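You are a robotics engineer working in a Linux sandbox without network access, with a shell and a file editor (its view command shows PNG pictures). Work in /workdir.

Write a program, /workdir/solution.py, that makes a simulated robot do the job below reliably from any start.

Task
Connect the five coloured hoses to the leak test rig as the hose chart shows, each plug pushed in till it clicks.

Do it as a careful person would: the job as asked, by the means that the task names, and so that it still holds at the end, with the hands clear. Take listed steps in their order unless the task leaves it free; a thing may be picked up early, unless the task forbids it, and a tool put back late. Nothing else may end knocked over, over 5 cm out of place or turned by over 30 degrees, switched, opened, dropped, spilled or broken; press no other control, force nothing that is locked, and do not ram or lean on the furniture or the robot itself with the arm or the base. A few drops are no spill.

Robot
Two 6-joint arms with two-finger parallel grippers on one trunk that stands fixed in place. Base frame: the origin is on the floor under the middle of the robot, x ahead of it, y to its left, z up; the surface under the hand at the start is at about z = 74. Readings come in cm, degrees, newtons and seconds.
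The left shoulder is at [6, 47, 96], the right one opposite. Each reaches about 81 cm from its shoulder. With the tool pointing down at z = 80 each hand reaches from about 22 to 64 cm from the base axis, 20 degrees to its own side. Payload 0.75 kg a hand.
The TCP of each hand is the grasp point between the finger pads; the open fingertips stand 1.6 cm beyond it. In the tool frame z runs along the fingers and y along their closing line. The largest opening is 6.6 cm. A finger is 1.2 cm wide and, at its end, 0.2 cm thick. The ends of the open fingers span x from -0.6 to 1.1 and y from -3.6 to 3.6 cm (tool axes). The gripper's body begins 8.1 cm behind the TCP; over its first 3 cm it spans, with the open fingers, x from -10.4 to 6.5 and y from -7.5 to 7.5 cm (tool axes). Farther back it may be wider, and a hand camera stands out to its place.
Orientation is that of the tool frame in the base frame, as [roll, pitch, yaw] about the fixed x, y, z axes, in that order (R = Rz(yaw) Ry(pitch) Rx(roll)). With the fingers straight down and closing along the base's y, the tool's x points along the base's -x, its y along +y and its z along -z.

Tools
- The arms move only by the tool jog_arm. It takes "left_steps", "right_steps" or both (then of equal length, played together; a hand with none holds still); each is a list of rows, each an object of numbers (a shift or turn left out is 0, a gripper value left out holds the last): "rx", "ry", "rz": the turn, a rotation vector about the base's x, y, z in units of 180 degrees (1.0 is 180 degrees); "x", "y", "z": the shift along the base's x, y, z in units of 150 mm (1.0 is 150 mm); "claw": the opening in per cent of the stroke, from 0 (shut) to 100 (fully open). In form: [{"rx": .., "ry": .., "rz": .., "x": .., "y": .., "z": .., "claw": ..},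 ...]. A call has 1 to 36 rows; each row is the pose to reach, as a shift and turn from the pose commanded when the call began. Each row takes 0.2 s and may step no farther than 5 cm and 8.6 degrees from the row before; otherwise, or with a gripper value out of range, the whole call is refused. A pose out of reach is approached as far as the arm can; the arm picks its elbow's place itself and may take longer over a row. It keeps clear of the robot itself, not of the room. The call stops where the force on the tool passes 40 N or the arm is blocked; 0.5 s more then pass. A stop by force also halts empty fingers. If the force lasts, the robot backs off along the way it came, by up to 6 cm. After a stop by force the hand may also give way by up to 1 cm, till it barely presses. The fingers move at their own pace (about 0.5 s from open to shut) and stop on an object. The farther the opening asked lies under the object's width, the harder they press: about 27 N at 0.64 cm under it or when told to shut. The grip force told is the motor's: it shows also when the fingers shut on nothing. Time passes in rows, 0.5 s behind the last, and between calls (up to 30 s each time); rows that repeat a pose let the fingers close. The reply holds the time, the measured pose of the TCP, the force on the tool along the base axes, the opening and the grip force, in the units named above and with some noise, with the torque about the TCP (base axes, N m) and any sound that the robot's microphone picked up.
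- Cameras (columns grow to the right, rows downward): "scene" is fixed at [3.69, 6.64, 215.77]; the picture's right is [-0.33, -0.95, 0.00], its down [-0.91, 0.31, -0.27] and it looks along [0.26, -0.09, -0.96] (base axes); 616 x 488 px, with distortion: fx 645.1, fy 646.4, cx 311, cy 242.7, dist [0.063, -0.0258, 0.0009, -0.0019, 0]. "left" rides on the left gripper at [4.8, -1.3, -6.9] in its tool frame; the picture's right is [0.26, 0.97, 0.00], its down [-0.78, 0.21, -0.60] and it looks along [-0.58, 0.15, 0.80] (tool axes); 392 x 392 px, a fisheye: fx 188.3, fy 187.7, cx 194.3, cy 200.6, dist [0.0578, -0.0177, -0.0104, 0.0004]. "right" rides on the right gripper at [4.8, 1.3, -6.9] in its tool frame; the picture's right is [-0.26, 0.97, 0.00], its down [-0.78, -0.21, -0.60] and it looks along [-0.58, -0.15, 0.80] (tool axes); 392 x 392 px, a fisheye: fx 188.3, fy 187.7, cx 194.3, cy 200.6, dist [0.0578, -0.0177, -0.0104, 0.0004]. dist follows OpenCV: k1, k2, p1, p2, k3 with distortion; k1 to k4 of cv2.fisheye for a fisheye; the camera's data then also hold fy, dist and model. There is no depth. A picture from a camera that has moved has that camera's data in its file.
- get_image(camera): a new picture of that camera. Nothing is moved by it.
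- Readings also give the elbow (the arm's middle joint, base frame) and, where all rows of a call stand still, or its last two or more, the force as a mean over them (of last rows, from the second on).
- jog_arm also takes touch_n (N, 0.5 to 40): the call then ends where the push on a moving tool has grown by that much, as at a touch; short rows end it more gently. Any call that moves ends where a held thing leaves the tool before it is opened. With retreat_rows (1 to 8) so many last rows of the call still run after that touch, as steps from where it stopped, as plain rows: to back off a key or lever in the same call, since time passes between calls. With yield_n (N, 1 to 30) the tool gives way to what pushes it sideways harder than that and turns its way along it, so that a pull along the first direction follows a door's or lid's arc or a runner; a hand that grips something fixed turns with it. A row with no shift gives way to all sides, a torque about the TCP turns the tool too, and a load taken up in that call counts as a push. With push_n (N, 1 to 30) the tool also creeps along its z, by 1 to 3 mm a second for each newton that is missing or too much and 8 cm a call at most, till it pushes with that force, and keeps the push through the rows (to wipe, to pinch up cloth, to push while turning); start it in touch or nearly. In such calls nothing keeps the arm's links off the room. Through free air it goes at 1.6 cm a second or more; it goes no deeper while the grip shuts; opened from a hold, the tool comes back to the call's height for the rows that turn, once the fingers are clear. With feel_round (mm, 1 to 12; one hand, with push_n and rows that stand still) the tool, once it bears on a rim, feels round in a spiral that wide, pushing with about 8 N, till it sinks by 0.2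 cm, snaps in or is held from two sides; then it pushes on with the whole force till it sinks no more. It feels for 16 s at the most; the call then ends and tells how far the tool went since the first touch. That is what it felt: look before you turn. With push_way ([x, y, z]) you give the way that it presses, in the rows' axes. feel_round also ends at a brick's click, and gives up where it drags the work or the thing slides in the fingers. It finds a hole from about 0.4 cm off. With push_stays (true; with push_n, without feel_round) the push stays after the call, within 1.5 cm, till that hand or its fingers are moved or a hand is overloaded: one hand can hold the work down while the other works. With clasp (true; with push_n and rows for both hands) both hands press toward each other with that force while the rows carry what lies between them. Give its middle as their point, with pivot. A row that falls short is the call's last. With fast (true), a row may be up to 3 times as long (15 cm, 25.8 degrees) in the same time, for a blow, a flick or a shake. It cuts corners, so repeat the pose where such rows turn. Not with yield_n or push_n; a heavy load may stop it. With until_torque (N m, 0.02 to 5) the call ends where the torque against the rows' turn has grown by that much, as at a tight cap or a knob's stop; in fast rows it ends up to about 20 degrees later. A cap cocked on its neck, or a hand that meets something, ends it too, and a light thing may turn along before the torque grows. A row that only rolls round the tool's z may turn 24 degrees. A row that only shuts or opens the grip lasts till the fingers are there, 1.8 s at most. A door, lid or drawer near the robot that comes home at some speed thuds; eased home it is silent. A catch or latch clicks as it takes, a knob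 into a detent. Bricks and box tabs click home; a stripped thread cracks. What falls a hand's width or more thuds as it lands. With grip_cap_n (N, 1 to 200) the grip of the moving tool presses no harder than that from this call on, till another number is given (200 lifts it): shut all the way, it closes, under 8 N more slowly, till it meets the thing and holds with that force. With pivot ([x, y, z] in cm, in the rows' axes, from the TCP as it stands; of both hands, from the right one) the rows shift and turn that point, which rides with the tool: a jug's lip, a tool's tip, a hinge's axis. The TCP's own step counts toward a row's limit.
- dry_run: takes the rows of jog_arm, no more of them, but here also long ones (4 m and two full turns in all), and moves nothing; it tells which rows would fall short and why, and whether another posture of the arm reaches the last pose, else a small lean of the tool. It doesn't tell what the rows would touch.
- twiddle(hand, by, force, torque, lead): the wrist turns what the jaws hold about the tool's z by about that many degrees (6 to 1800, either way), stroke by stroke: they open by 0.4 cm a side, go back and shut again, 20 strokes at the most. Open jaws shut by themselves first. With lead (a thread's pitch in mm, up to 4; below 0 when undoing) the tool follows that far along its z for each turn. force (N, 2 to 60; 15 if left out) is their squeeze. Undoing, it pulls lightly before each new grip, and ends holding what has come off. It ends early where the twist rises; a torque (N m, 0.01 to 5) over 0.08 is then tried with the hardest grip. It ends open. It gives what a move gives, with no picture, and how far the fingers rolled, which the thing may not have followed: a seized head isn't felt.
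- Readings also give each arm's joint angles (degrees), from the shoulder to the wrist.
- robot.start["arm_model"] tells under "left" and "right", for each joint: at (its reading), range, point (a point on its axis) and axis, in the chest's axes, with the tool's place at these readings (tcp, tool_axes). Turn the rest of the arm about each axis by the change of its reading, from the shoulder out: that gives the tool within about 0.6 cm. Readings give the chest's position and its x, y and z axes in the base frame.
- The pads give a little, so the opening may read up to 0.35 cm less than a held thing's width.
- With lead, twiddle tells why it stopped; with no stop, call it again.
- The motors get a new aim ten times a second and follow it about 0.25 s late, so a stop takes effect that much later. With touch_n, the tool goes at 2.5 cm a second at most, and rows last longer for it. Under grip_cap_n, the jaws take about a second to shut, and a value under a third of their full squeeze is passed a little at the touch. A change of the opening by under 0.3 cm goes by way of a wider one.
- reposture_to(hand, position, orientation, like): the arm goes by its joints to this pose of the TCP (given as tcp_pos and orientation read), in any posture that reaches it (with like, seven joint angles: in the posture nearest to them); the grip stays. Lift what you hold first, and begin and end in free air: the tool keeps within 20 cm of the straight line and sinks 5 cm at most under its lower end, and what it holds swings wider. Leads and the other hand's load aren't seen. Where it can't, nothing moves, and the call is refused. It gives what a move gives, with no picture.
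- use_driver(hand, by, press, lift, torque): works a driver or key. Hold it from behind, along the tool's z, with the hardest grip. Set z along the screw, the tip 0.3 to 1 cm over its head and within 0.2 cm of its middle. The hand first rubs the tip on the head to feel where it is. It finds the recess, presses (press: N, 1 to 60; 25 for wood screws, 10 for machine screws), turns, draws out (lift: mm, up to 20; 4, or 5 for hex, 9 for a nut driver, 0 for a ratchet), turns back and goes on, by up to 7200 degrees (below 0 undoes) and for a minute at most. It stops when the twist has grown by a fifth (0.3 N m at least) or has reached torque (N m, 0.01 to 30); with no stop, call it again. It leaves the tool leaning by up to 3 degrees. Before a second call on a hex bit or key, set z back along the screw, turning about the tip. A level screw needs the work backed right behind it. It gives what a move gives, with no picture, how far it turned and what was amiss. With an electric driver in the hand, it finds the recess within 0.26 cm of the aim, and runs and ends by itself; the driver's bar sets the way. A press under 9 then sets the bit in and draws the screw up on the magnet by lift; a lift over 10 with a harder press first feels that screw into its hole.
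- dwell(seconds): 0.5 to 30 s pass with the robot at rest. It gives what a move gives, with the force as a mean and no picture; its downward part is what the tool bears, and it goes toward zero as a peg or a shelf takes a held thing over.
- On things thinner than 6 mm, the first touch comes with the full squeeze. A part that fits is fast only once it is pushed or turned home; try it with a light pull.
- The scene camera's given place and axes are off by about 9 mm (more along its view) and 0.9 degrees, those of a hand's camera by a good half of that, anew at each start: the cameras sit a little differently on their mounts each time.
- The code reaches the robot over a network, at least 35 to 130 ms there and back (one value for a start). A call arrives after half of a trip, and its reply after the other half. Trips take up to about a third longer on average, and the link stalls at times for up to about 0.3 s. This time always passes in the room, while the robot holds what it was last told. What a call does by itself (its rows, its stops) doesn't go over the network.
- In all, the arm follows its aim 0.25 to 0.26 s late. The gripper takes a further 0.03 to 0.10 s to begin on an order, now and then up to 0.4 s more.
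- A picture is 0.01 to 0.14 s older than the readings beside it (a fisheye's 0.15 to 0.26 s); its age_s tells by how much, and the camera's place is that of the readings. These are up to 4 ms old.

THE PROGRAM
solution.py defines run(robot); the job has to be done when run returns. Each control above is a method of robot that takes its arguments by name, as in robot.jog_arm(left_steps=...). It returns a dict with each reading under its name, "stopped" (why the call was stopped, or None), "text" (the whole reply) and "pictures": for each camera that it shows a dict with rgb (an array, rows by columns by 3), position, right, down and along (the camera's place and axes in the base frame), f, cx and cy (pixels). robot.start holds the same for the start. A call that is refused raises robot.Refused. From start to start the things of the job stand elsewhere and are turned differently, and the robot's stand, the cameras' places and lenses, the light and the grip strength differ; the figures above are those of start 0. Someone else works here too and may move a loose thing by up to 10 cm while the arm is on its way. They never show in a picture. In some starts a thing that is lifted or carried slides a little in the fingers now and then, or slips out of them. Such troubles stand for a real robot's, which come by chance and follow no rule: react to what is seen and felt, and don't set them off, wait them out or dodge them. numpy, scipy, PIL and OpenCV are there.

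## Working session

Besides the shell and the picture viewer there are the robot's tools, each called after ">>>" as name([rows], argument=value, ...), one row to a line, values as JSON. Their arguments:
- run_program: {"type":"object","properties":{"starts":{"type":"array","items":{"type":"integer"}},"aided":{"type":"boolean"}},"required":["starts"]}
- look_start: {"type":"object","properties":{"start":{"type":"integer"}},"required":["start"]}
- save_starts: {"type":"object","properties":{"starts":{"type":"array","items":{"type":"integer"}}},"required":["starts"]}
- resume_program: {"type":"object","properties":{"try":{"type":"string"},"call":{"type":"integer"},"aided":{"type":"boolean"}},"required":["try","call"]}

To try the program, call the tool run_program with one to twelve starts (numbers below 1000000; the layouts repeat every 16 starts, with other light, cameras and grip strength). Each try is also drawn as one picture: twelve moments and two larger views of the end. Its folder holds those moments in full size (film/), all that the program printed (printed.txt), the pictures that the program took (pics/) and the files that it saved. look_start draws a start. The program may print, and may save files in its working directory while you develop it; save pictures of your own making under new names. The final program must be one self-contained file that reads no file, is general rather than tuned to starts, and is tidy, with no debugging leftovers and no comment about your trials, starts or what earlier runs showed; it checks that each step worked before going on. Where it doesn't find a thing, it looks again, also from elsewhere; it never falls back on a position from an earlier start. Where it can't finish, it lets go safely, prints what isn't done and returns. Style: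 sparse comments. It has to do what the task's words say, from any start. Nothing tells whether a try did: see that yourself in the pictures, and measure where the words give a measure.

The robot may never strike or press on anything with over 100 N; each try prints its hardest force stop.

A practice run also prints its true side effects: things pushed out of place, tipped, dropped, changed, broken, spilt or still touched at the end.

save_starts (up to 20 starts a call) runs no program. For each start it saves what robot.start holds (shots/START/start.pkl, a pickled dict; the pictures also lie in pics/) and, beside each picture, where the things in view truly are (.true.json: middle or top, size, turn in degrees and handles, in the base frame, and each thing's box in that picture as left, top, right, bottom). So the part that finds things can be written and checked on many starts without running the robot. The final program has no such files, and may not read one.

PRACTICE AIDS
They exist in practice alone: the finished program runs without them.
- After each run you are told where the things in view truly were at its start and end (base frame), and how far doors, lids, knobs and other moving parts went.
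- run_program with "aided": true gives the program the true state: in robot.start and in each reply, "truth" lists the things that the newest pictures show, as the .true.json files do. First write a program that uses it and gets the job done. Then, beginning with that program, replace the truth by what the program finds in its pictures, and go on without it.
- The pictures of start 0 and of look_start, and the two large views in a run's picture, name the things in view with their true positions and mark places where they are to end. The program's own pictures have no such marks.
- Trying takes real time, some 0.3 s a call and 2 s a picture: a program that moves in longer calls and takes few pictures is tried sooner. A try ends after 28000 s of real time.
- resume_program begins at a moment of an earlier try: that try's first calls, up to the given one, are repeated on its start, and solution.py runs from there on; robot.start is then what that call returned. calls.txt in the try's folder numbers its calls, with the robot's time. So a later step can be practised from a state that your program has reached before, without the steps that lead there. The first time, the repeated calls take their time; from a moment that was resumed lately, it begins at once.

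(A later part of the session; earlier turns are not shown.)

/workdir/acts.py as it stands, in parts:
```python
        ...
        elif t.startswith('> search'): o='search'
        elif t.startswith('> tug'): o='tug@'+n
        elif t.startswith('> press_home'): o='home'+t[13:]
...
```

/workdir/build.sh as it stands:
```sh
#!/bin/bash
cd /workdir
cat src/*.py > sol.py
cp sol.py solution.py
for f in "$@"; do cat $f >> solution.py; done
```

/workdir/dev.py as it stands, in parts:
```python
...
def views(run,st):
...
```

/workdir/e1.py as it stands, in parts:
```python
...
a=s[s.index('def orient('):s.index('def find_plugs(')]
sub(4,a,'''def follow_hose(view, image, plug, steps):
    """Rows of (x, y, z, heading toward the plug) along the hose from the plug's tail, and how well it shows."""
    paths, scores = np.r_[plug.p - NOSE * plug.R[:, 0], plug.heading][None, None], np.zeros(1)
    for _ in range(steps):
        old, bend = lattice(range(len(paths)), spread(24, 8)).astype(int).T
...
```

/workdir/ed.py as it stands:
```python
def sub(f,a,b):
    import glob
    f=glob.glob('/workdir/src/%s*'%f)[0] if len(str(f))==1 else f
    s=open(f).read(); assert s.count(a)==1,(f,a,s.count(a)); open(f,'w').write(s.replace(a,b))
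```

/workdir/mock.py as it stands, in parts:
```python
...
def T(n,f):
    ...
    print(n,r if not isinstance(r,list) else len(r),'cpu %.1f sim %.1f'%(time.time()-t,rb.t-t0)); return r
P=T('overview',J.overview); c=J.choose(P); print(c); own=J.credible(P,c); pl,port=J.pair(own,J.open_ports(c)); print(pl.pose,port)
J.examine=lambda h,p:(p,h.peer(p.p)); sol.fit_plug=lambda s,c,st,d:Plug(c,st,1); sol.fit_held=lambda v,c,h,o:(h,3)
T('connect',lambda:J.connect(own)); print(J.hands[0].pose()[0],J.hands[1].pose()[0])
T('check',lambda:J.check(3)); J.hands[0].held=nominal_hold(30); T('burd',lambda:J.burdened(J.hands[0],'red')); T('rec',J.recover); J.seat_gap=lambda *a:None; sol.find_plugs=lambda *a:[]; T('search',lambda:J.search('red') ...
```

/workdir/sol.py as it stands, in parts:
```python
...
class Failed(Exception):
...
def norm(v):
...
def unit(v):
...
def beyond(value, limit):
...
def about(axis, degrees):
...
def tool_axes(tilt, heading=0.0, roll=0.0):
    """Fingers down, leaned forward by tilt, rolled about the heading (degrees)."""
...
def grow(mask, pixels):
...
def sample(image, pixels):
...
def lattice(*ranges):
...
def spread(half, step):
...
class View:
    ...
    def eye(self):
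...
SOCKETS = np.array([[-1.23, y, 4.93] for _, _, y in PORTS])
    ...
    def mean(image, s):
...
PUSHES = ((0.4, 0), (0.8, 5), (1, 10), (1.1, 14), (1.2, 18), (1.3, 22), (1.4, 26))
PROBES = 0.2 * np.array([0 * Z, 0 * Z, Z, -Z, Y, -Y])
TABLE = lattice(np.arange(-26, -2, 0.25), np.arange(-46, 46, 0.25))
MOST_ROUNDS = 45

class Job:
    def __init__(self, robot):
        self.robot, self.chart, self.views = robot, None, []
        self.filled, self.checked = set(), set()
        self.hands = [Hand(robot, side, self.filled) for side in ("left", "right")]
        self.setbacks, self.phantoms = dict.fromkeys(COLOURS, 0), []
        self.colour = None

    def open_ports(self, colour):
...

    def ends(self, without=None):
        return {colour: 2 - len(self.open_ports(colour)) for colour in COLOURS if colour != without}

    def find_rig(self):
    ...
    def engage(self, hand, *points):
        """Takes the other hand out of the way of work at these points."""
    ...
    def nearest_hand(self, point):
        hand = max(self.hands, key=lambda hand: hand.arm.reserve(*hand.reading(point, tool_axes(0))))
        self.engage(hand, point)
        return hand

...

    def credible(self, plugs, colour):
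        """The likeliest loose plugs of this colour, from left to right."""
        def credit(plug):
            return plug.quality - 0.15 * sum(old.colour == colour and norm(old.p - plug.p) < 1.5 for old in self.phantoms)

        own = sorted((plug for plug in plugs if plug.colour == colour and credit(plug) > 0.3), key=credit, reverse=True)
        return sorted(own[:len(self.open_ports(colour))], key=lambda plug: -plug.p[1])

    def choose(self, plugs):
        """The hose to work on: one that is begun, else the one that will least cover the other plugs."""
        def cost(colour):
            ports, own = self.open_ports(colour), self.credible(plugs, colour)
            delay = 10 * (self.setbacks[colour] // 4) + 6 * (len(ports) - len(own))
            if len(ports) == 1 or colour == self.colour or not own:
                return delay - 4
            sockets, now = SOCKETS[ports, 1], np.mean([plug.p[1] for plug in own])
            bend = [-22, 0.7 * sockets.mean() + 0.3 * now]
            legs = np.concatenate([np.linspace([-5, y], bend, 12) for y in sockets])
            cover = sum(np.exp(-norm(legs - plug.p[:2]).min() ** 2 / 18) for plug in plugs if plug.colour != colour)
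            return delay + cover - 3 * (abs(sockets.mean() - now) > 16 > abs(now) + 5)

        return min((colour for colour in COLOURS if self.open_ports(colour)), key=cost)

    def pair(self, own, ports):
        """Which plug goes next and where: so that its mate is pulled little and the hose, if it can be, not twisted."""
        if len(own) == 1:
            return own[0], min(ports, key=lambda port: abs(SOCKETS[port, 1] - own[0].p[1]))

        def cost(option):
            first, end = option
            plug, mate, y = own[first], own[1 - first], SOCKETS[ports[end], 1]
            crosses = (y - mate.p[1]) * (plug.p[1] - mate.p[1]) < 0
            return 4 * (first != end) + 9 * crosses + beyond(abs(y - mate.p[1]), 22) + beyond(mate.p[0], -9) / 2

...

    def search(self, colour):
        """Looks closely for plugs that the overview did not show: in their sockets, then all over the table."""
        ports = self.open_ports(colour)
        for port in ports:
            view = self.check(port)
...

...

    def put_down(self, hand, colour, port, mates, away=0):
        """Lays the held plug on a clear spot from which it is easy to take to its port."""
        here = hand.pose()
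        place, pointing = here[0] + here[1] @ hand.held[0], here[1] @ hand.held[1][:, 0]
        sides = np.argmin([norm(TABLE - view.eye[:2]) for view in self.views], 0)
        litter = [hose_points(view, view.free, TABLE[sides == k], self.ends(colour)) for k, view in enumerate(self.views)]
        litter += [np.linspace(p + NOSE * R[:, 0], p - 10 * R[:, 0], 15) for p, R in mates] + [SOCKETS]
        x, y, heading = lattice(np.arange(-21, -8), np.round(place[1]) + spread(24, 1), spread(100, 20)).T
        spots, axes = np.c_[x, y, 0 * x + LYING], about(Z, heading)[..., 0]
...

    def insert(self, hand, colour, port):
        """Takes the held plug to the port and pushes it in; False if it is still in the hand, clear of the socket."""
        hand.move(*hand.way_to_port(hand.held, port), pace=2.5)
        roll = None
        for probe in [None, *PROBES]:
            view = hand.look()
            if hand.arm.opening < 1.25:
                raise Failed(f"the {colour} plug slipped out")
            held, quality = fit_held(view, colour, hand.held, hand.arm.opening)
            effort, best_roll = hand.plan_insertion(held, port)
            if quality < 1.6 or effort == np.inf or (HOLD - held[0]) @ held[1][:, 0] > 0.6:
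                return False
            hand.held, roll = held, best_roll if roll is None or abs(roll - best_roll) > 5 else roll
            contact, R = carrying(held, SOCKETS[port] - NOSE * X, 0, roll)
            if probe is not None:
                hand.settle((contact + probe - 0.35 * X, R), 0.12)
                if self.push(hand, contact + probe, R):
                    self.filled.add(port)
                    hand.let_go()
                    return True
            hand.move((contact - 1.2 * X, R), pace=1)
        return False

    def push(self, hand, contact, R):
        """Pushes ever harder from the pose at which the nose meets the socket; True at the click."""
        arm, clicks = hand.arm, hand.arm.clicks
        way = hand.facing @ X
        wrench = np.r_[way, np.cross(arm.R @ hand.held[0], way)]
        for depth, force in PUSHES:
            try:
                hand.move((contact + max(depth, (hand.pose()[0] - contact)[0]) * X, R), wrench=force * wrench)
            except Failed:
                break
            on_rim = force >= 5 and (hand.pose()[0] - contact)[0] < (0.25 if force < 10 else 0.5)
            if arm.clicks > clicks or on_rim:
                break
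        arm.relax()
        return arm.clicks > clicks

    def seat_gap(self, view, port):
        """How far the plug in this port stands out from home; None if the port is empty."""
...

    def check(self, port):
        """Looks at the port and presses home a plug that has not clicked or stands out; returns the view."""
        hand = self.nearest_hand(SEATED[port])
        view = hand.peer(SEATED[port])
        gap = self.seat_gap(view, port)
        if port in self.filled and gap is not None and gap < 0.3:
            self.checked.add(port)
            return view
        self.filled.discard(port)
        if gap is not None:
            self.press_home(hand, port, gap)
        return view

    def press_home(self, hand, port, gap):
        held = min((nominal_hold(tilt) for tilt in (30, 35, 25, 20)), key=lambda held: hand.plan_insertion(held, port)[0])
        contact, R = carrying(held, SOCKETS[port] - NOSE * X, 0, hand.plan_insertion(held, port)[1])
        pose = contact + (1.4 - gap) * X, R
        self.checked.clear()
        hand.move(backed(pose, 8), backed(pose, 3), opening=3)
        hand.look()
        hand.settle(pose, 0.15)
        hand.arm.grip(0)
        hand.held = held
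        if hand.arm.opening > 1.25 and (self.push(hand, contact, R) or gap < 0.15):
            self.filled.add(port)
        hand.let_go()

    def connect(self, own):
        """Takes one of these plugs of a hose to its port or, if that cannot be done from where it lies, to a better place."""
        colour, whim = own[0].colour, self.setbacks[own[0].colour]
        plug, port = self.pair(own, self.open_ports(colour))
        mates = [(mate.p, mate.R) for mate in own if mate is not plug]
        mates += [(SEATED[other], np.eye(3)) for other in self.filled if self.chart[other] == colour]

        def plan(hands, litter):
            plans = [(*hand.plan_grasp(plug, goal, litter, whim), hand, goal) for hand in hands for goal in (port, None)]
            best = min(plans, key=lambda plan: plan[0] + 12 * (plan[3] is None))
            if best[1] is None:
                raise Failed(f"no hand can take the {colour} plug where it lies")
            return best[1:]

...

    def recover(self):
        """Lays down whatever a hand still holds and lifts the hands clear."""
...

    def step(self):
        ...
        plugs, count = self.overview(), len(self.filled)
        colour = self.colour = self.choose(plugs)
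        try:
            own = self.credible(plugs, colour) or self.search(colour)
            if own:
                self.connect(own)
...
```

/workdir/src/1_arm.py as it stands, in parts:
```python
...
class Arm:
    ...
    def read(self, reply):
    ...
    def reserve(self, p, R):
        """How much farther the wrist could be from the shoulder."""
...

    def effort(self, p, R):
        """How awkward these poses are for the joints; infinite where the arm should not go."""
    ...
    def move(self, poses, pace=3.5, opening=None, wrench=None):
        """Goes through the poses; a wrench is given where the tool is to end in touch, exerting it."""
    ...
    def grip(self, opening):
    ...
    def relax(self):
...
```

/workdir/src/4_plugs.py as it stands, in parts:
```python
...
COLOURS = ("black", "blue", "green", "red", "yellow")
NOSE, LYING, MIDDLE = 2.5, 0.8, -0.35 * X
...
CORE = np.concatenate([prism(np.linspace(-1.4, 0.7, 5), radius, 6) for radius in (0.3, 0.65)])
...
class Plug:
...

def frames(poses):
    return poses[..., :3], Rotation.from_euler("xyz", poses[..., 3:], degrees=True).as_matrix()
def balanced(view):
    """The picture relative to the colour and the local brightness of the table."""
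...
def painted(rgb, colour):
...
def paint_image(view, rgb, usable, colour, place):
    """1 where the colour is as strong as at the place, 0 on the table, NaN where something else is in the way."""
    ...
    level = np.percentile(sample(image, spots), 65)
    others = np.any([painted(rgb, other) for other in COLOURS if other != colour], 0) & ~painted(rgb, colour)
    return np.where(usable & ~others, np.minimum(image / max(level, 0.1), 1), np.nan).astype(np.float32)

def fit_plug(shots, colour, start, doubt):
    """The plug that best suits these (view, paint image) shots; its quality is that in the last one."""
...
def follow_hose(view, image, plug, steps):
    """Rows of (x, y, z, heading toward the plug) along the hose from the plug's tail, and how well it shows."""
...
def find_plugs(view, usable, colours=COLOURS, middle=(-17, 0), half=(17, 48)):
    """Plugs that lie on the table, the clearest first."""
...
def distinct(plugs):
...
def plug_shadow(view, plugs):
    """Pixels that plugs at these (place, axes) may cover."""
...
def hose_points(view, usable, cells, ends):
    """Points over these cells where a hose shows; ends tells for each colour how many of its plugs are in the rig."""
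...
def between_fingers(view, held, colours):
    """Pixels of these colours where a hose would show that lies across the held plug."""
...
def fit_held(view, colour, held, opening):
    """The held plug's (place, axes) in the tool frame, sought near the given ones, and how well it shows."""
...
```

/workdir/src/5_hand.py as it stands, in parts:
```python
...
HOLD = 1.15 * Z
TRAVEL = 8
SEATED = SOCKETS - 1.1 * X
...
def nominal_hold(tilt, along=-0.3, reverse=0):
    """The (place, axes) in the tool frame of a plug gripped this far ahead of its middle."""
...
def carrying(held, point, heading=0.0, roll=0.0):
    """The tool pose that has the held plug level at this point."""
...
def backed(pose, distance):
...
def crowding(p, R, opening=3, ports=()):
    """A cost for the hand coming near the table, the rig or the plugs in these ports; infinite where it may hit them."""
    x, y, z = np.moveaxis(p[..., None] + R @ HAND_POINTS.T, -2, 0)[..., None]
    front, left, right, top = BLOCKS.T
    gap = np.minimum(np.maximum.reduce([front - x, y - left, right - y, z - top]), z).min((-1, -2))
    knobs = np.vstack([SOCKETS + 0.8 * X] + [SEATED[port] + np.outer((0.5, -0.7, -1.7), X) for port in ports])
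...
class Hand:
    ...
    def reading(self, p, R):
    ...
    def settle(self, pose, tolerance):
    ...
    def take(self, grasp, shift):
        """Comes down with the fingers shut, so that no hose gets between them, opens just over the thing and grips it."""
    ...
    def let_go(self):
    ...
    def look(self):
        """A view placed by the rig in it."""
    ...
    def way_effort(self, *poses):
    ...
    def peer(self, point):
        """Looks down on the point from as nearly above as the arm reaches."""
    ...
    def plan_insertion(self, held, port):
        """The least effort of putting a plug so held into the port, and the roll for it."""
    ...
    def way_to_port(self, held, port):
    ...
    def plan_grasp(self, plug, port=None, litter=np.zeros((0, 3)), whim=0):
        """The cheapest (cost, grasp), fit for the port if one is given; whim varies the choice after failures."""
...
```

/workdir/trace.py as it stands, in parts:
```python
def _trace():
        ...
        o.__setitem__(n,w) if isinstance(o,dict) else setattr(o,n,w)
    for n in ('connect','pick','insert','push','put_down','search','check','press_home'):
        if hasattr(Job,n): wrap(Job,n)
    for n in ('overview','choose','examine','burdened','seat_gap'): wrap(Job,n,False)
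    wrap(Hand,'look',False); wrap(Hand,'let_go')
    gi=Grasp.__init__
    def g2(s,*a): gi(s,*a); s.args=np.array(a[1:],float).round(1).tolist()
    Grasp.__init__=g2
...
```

```bash
cd /workdir && cat > e7.py <<'E'
from ed import sub
def block(n,a,b,new):
    import glob
    s=open(glob.glob('src/%s*'%n)[0]).read(); sub(n,s[s.index(a):s.index(b)],new)
sub(5,"z - top]), z).min((-1, -2))","z - top]), np.minimum(z, y - WALL)).min((-1, -2))")
sub(5,"TRAVEL = 8","TRAVEL, WALL = 8, -58")
sub(5,"coming near the table, the rig or the plugs in these ports; infinite where it may hit them","coming near table, wall, rig or the plugs in these ports; infinite where it may hit them")
sub(6,"PROBES = 0.2 * np.array([0 * Z, 0 * Z, Z, -Z, Y, -Y])","PROBES = 0.15 * np.array([0 * Z, 0 * Z, 0 * Z, Z, Y, -Y, -Z])")
sub(6,"np.arange(-26, -2, 0.25)","np.arange(-30, -1, 0.25)")
sub(6,"        self.colour = None\n","        self.colour, self.sighted = None, {}\n")
sub(6,'''    def ends(self, without=None):
        return {colour: 2 - len(self.open_ports(colour)) for colour in COLOURS if colour != without}
''','''    def litter(self, view, colours, cells=TABLE, skip=False):
        return hose_points(view, view.free & ~np.array(skip), cells, {name: 2 - len(self.open_ports(name)) for name in colours})
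''')
block(6,"    def credible(","    def search(",'''    def credible(self, plugs, colour):
        """The likeliest loose plugs of this colour."""
        def credit(plug):
            return plug.quality - 0.15 * sum(old.colour == colour and norm(old.p - plug.p) < 1.5 for old in self.phantoms)

        own = sorted((plug for plug in plugs if plug.colour == colour and credit(plug) > 0.3), key=credit, reverse=True)
        return distinct(own)[:len(self.open_ports(colour))]

    def choose(self):
        """The hose to work on: one that is begun, else the first in the order that least covers and drags the others."""
        def harm(early, late):
            sockets = SOCKETS[self.open_ports(early), 1]
            own, other = (self.sighted.get(colour, SOCKETS[self.open_ports(colour), 1]) for colour in (early, late))
            cover = 2 * np.clip((np.ptp(sockets) / 2 + 5 - abs(other - sockets.mean())) / 5, 0, 1).mean()
            drag = ((sockets.mean() - own.mean()) / 15) ** 2 * np.exp(-((own.mean() - other.mean()) / 28) ** 4)
            return cover * (1.5 if early == "black" else 1) + drag

        def rank(colour):
            return self.setbacks[colour] // 4, len(self.open_ports(colour)), colour != self.colour

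        order = min(itertools.permutations(filter(self.open_ports, COLOURS)),
                    key=lambda order: sum(harm(*two) for two in itertools.combinations(order, 2)))
        return min(order, key=rank)

    def pair(self, own, ports):
        """Which plug goes next and where: so that the hose is not twisted and the plug moves away from its mate."""
        if len(own) == 1:
            return own[0], min(ports, key=lambda port: abs(SOCKETS[port, 1] - own[0].p[1]))
        leftward = about(Z, np.mean([plug.heading for plug in own]))[:, 1]
        left, right = sorted(own, key=lambda plug: -plug.p @ leftward)
        return (left, ports[0]) if SOCKETS[ports, 1].sum() > left.p[1] + right.p[1] else (right, ports[1])

''')
block(6,"    def search(","    def put_down(",'''    def search(self, colour, own):
        """Looks closely for plugs that the overview did not show well: by a mate, in their sockets, all over the table."""
        ports = self.open_ports(colour)
        if own:
            view = self.nearest_hand(own[0].p).peer(own[0].p - 4 * X)
            return self.credible(own + find_plugs(view, view.usable, [colour]), colour)
        for port in ports:
            view = self.check(port)
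            own = self.credible(find_plugs(view, view.usable, [colour]), colour)
            if own or port in self.filled:
                return own
        for x, y in sorted(lattice((-9, -24), spread(36, 12)), key=lambda at: abs(at[1] - SOCKETS[ports, 1].mean())):
            point = np.array([x, y + 4 * (self.setbacks[colour] % 3 - 1), 0])
            view = self.nearest_hand(point).peer(point)
            own = self.credible(find_plugs(view, view.usable, [colour]), colour)
            if own:
                return own
        self.phantoms.clear()
        raise Failed(f"a {colour} plug was not found")

    def examine(self, hand, plug):
        """The plug as seen from above, and that view; its quality is 0 if something hides it."""
        view = hand.peer(plug.p)
        near = [other for other in find_plugs(view, view.usable, [plug.colour], plug.p[:2], (6, 6))
                if norm(other.p - plug.p) < 3]
        if near:
            return min(near, key=lambda other: norm(other.p - plug.p) / 5 - other.quality), view
        self.phantoms.append(plug)
        image = paint_image(view, balanced(view), view.usable, plug.colour, plug.p)
        if (sample(image, view.pixels(plug.p + CORE @ plug.R.T)) < 0.3).mean() > 0.2:
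            raise Failed(f"the {plug.colour} plug is not where it seemed to be")
        return Plug(plug.colour, plug.pose, 0), view

    def pick(self, hand, plug, above, grasp):
        colour = plug.colour
        hand.move(*grasp.way_in, opening=0)
        view = hand.look()
        shots = [(shot, paint_image(shot, balanced(shot), shot.usable, colour, plug.p)) for shot in (above, view)]
        both = fit_plug(shots, colour, plug.pose, [1, 1, 0.6, 15, 8, 10])
        close = fit_plug(shots[1:], colour, both.pose, [0.4, 0.4, 0.05, 15, 1, 2])
        if close.quality < 0.2:
            self.phantoms.append(plug)
            raise Failed(f"the {colour} plug is no longer there")
        shift = close.p - plug.p
        if close.p[2] < LYING + 0.35:
            shift += (close.p - view.eye) * (LYING - close.p[2]) / (close.p - view.eye)[2]
        p, R = hand.take(grasp, shift)
        if not 1.3 < hand.arm.opening < 1.95:
            raise Failed(f"the {colour} plug was not gripped well")
        hand.held = grasp.held
        hand.move((p, R), *grasp.way_out, pace=2)

    def plan_tug(self, hand, plug, view, whim):
        """The cheapest (cost, grasp, length to the plug) on the hose behind the plug."""
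        image = paint_image(view, balanced(view), view.usable, plug.colour, plug.p)
        path, _ = follow_hose(view, image, plug, 24)
        pixels = view.pixels(path[:, :3])
        own = cv2.polylines(np.zeros(image.shape, np.uint8), [pixels.astype(np.int32)], False, 1, 13) > 0
        litter = np.r_[self.litter(view, [plug.colour], skip=own), self.litter(view, others(plug.colour))]
        plans, shown = [(np.inf, None, 0)], sample(image, pixels)
        for k in range(2, 22, 3):
            if shown[k] > 0.3 and (shown[:k] < 0.2).sum() < 3:
                site = Plug(plug.colour, np.r_[path[k, :2], 0.3, 0, 0, path[k, 3]], 0)
                cost, grasp = hand.plan_grasp(site, None, litter[norm((litter - site.p)[:, :2]) < 5], whim)
                plans.append((cost + k / 6 + beyond(site.p[0], -4) ** 2, grasp, NOSE + 0.6 * k))
        return min(plans, key=lambda plan: plan[0])

    def tug(self, hand, plug, view, grasp, length):
        """Drags the plug by its hose to where it lies more freely."""
        radius, bearing = lattice((4, 6, 8), np.arange(90, 271, 15)).T
        pulls = radius[:, None] * about(Z, bearing)[..., 0]
        ends = grasp.pose[0] + grasp.pose[1] @ HOLD + pulls
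        spots = plug.p + unit(ends - plug.p) * beyond(norm(ends - plug.p), length)[:, None]
        room = KDTree(np.r_[self.litter(view, others(plug.colour)), SOCKETS][:, :2]).query(spots[:, :2])[0]
        cost = (beyond(2.5, room) ** 2 + beyond(spots[:, 0], -9) + 2 * beyond(4, norm(spots - plug.p)) + radius / 4
                + 3 * beyond(-26, ends[:, 0]) + hand.effort(grasp.pose[0] + pulls, grasp.pose[1], 1) / 2)
        hand.move(*grasp.way_in, opening=0)
        hand.look()
        p, R = hand.take(grasp, -0.15 * Z)
        if not 0.15 < hand.arm.opening < 1.1:
            raise Failed(f"the {plug.colour} hose was not gripped well")
        hand.move((p, R), (p + pulls[cost.argmin()] + 0.4 * Z, R), pace=1.5)
        hand.let_go()

    def burdened(self, hand, colours):
        """Whether a hose of these colours stays between the fingers while the hand moves."""
        caught, (p, R) = True, hand.pose()
        for step in (0 * Z, 2 * (Z - X + hand.sign * Y), 2 * (2 * Z - X - hand.sign * Y)):
            if step.any():
                hand.move((p + step, R))
            caught = caught & grow(between_fingers(hand.look(), hand.held, colours), 1)
            if caught.sum() < 30:
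                return False
        return True

    def draw_out(self, hand, port, mate):
        """Carries the held plug on past its port, so that its distant mate comes free of the hoses it lies in."""
        way = np.sign(SOCKETS[port, 1] - mate.p[1])
        for extra in (12, 8, 4):
            pose = carrying(hand.held, np.array([-19, SOCKETS[port, 1] + way * extra, TRAVEL]), way * 40)
            if hand.way_effort(hand.pose(), pose) + hand.effort(*pose) < 8:
                return hand.move(pose, pace=2)

''')
sub(6,"hose_points(view, view.free, TABLE[sides == k], self.ends(colour)) for","self.litter(view, others(colour), TABLE[sides == k]) for")
sub(6,"np.arange(-21, -8)","np.arange(-25, -8)")
block(6,"    def insert(","    def seat_gap(",'''    def insert(self, hand, colour, port):
        """Takes the held plug to the port and pushes it in; False if it is still in the hand, clear of the socket."""
        hand.move(*hand.way_to_port(hand.held, port), pace=2.5)
        roll, jams = None, 0
        for probe in PROBES:
            for gap in (1.1, 0.35):
                view = hand.look()
                if hand.arm.opening < 1.25:
                    raise Failed(f"the {colour} plug slipped out")
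                held, quality = fit_held(view, colour, hand.held, hand.arm.opening)
                effort, best_roll = hand.plan_insertion(held, port)
                if quality < 1.6 or effort == np.inf or (HOLD - held[0]) @ held[1][:, 0] > 0.6:
                    return False
                hand.held, roll = held, best_roll if roll is None or abs(roll - best_roll) > 5 else roll
                contact, R = carrying(held, SOCKETS[port] - NOSE * X + probe, 0, roll)
                hand.move((contact - gap * X, R), pace=1.5)
            miss = norm((hand.pose()[0] - contact)[1:])
            if miss < 0.3 and self.push(hand, contact, R):
                self.filled.add(port)
                hand.let_go()
                return True
            jams += miss > 0.7 or (hand.pose()[0] - contact)[0] > 0.6
            hand.move((contact - 1.9 * X, R), pace=1)
            if jams > 1:
                break
        return False

    def push(self, hand, contact, R):
        """Pushes ever harder from near the pose at which the nose meets the socket; True at the click."""
        arm, clicks = hand.arm, hand.arm.clicks
        way = hand.facing @ X
        wrench = np.r_[way, np.cross(arm.R @ hand.held[0], way)]
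        for depth, force in PUSHES:
            gone = hand.pose()[0] - contact
            if arm.clicks > clicks or (force > 5 and gone[0] < (0.25 if force < 12 else 0.5)):
                break
            aim = np.r_[np.clip(depth, gone[0], max(gone[0], 0) + 0.5), -np.clip(gone[1:], -0.3, 0.3) * (gone[0] < 0.25)]
            try:
                hand.move((contact + aim, R), wrench=force * wrench)
            except Failed:
                break
        arm.relax()
        return arm.clicks > clicks

''')
block(6,"    def check(","    def recover(",'''    def check(self, port):
        """Looks at the port and presses home a plug that has not clicked or stands out; returns the view."""
        hand = self.nearest_hand(SEATED[port])
        for offset in (0, 3 * (hand.sign * Y - 4 * X))[:1 + (port in self.filled)]:
            view = hand.peer(SEATED[port] + offset)
            gap = self.seat_gap(view, port)
            if port in self.filled and gap is not None and gap < 0.3:
                self.checked.add(port)
                return view
        self.filled.discard(port)
        if gap is not None:
            self.press_home(hand, port, gap)
        return view

    def press_home(self, hand, port, gap):
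        held = min((nominal_hold(tilt) for tilt in (30, 35, 25, 20)), key=lambda held: hand.plan_insertion(held, port)[0])
        contact, R = carrying(held, SOCKETS[port] - NOSE * X, 0, hand.plan_insertion(held, port)[1])
        pose = contact + (1.4 - max(gap, 0)) * X, R
        self.checked.clear()
        hand.move(backed(pose, 8), backed(pose, 3), opening=3)
        hand.look()
        hand.settle(pose, 0.2)
        hand.arm.grip(0)
        hand.held = held
        if not 1.25 < hand.arm.opening < 2:
            hand.let_go()
        elif self.push(hand, contact, R) or gap < 0.12:
            self.filled.add(port)
            hand.let_go()
        else:
            hand.move((contact - 3 * X, R), pace=1)
            self.put_down(hand, self.chart[port], port, [])

    def connect(self, own):
        """Takes one of these plugs of a hose to its port or, if that cannot be done from where it lies, to a better place."""
        colour, whim = own[0].colour, self.setbacks[own[0].colour]
        plug, port = self.pair(own, self.open_ports(colour))
        mates = [mate for mate in own if mate is not plug]

        def plan(hand, litter=np.zeros((0, 3))):
            plans = [(*hand.plan_grasp(plug, goal, litter, whim), goal) for goal in (port, None)]
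            return min(((cost + 12 * (goal is None), grasp, goal) for cost, grasp, goal in plans), key=lambda plan: plan[0])

        hand = min(self.hands, key=lambda hand: (min(plan(hand)[0], 25), -hand.reserve(plug.p)))
        self.engage(hand, plug.p, SOCKETS[port])
        plug, view = self.examine(hand, plug)
        cells = TABLE[norm(TABLE - (plug.p - plug.R[:, 0])[:2]) < 4.5]
        shadow = plug_shadow(view, [(plug.p, plug.R)])
        near = {name: self.litter(view, [name], cells, shadow & (name in (colour, "black"))) for name in COLOURS}
        near[colour] = near[colour][abs((near[colour] - plug.p) @ plug.R[:, 1]) > 0.8]
        cost, grasp, goal = plan(hand, np.concatenate(list(near.values())))
        cost += 6 * beyond(plug.p[0], -4) + 5 * self.fumbles[colour] + 30 * (plug.quality == 0)
        self.checked.clear()
        tug_cost, *tug = self.plan_tug(hand, plug, view, whim) if cost > TUG_COST else [np.inf]
        if tug_cost + TUG_COST + 3 * self.tugs[colour] < cost:
            self.tugs[colour] += 1
            return self.tug(hand, plug, view, *tug)
        if grasp is None:
            raise Failed(f"no hand can take the {colour} plug where it lies")
        self.fumbles[colour] += 1
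        self.pick(hand, plug, view, grasp)
        suspects = [name for name in others(colour) if len(near[name]) > 10]
        if suspects and self.burdened(hand, suspects):
            return self.put_down(hand, colour, port, mates, 4)
        self.fumbles[colour] = self.tugs[colour] = 0
        if goal is not None and mates and abs(SOCKETS[port, 1] - mates[0].p[1]) > 26:
            self.draw_out(hand, port, mates[0])
        if goal is None or not self.insert(hand, colour, port):
            self.put_down(hand, colour, port, mates)

''')
sub(6,"self.setbacks, self.phantoms = dict.fromkeys(COLOURS, 0), []","self.setbacks, self.fumbles, self.tugs = (dict.fromkeys(COLOURS, 0) for _ in range(3))")
sub(6,"self.colour, self.sighted = None, {}","self.colour, self.sighted, self.phantoms = None, {}, []")
sub(6,"MOST_ROUNDS = 45","TUG_COST, MOST_ROUNDS = 13, 32")
sub(6,"hand.arm.reserve(*hand.reading(point, tool_axes(0))))","hand.reserve(point))")
sub(5,"    def effort(self","""    def reserve(self, point):
        return self.arm.reserve(*self.reading(point, tool_axes(0)))

    def effort(self""")
sub(6,'''        here = hand.pose()
''','''        here = hand.pose()
        mates = [(mate.p, mate.R) for mate in mates] + [(SEATED[k], np.eye(3)) for k in self.filled if self.chart[k] == colour]
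''')
sub(6,'''        colour = self.colour = self.choose(plugs)
        try:
            own = self.credible(plugs, colour) or self.search(colour)
''','''        for colour in COLOURS:
            sure = [plug.p[1] for plug in self.credible(plugs, colour) if plug.quality > 0.5]
            if sure:
                self.sighted[colour] = np.array(sure)
        colour = self.colour = self.choose()
        try:
            own = self.credible(plugs, colour)
            if not own or (len(self.open_ports(colour)) == 2 and sum(plug.quality > 0.5 for plug in own) < 2):
                own = self.search(colour, own)
''')
sub(4,'''def frames(''','''def others(colour):
    return [other for other in COLOURS if other != colour]


def frames(''')
sub(4,'''    others = np.any([painted(rgb, other) for other in COLOURS if other != colour], 0) & ~painted(rgb, colour)
    return np.where(usable & ~others,''','''    foreign = np.any([painted(rgb, other) for other in others(colour)], 0) & ~painted(rgb, colour)
    return np.where(usable & ~foreign,''')
sub('trace.py',"'check','press_home')","'check','press_home','tug','draw_out')")
sub('trace.py',"'burdened','seat_gap')","'burdened','seat_gap','plan_tug')")
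sub('trace.py',"s.args=np.array(a[1:],float).round(1).tolist()","e=Rotation.from_matrix(a[0][1]).as_euler('ZXY',degrees=True); s.args=np.array([*a[2:4],e[0],e[1],*a[4:],s.dodge@a[0][1][:,1]],float).round(1).tolist()")
sub('acts.py',"        elif t.startswith('> tug')","        elif t.startswith('> draw_out'): o='draw'\n        elif t.startswith('> tug')")
E
python e7.py && ./build.sh trace.py && python - <<'E'
from ed import sub
sub('mock.py',"c=J.choose(P)","J.sighted={c:np.array([p.p[1] for p in J.credible(P,c)]) for c in COLOURS}; c=J.choose()")
sub('mock.py',"J.burdened(J.hands[0],'red')","J.burdened(J.hands[0],['red','black'])")
sub('mock.py',"J.search('red')","J.search('red',[])")
sub('mock.py',"T('check'","""own=J.credible(P,'green'); T('connect',lambda:J.connect(own)); h=J.hands[0]; pl=J.credible(P,'blue')[0]; r=T('plantug',lambda:J.plan_tug(h,pl,J.views[0],0)); print(pl.pose,r[1].pose[0]); T('tug',lambda:J.tug(h,pl,J.views[0],*r[1:]))
T('check'""")
E
python mock.py
```

```text
overview 10 cpu 3.2 sim 3.8
blue
[-10.12  30.93   0.77  -2.65   0.    23.62] 3
connect None cpu 9.9 sim 47.9
[-18.32  14.99  12.86] [-17.03 -32.9   21.57]
connect None cpu 12.1 sim 59.1
plantug (np.float64(0.333333333333335), <sol.Grasp object at 0x7ff1a073c680>, 3.7) cpu 0.3 sim 0.0
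[-12.27  35.84   0.77  -0.02   0.09  23.67] [-16.27  34.27   1.66]
tug Failed('the blue hose was not gripped well') cpu 1.5 sim 9.1
check <sol.View object at 0x7ff19fce5f30> cpu 3.8 sim 22.7
burd True cpu 4.0 sim 3.7
rec None cpu 0.0 sim 3.4
search Failed('a red plug was not found') cpu 20.1 sim 39.7
```

```bash
cd /workdir && wc -l src/*.py solution.py
```

```text
    70 src/0_head.py
   142 src/1_arm.py
   132 src/2_view.py
   131 src/3_rig.py
   273 src/4_plugs.py
   221 src/5_hand.py
   420 src/6_job.py
  1446 solution.py
  2835 total
```

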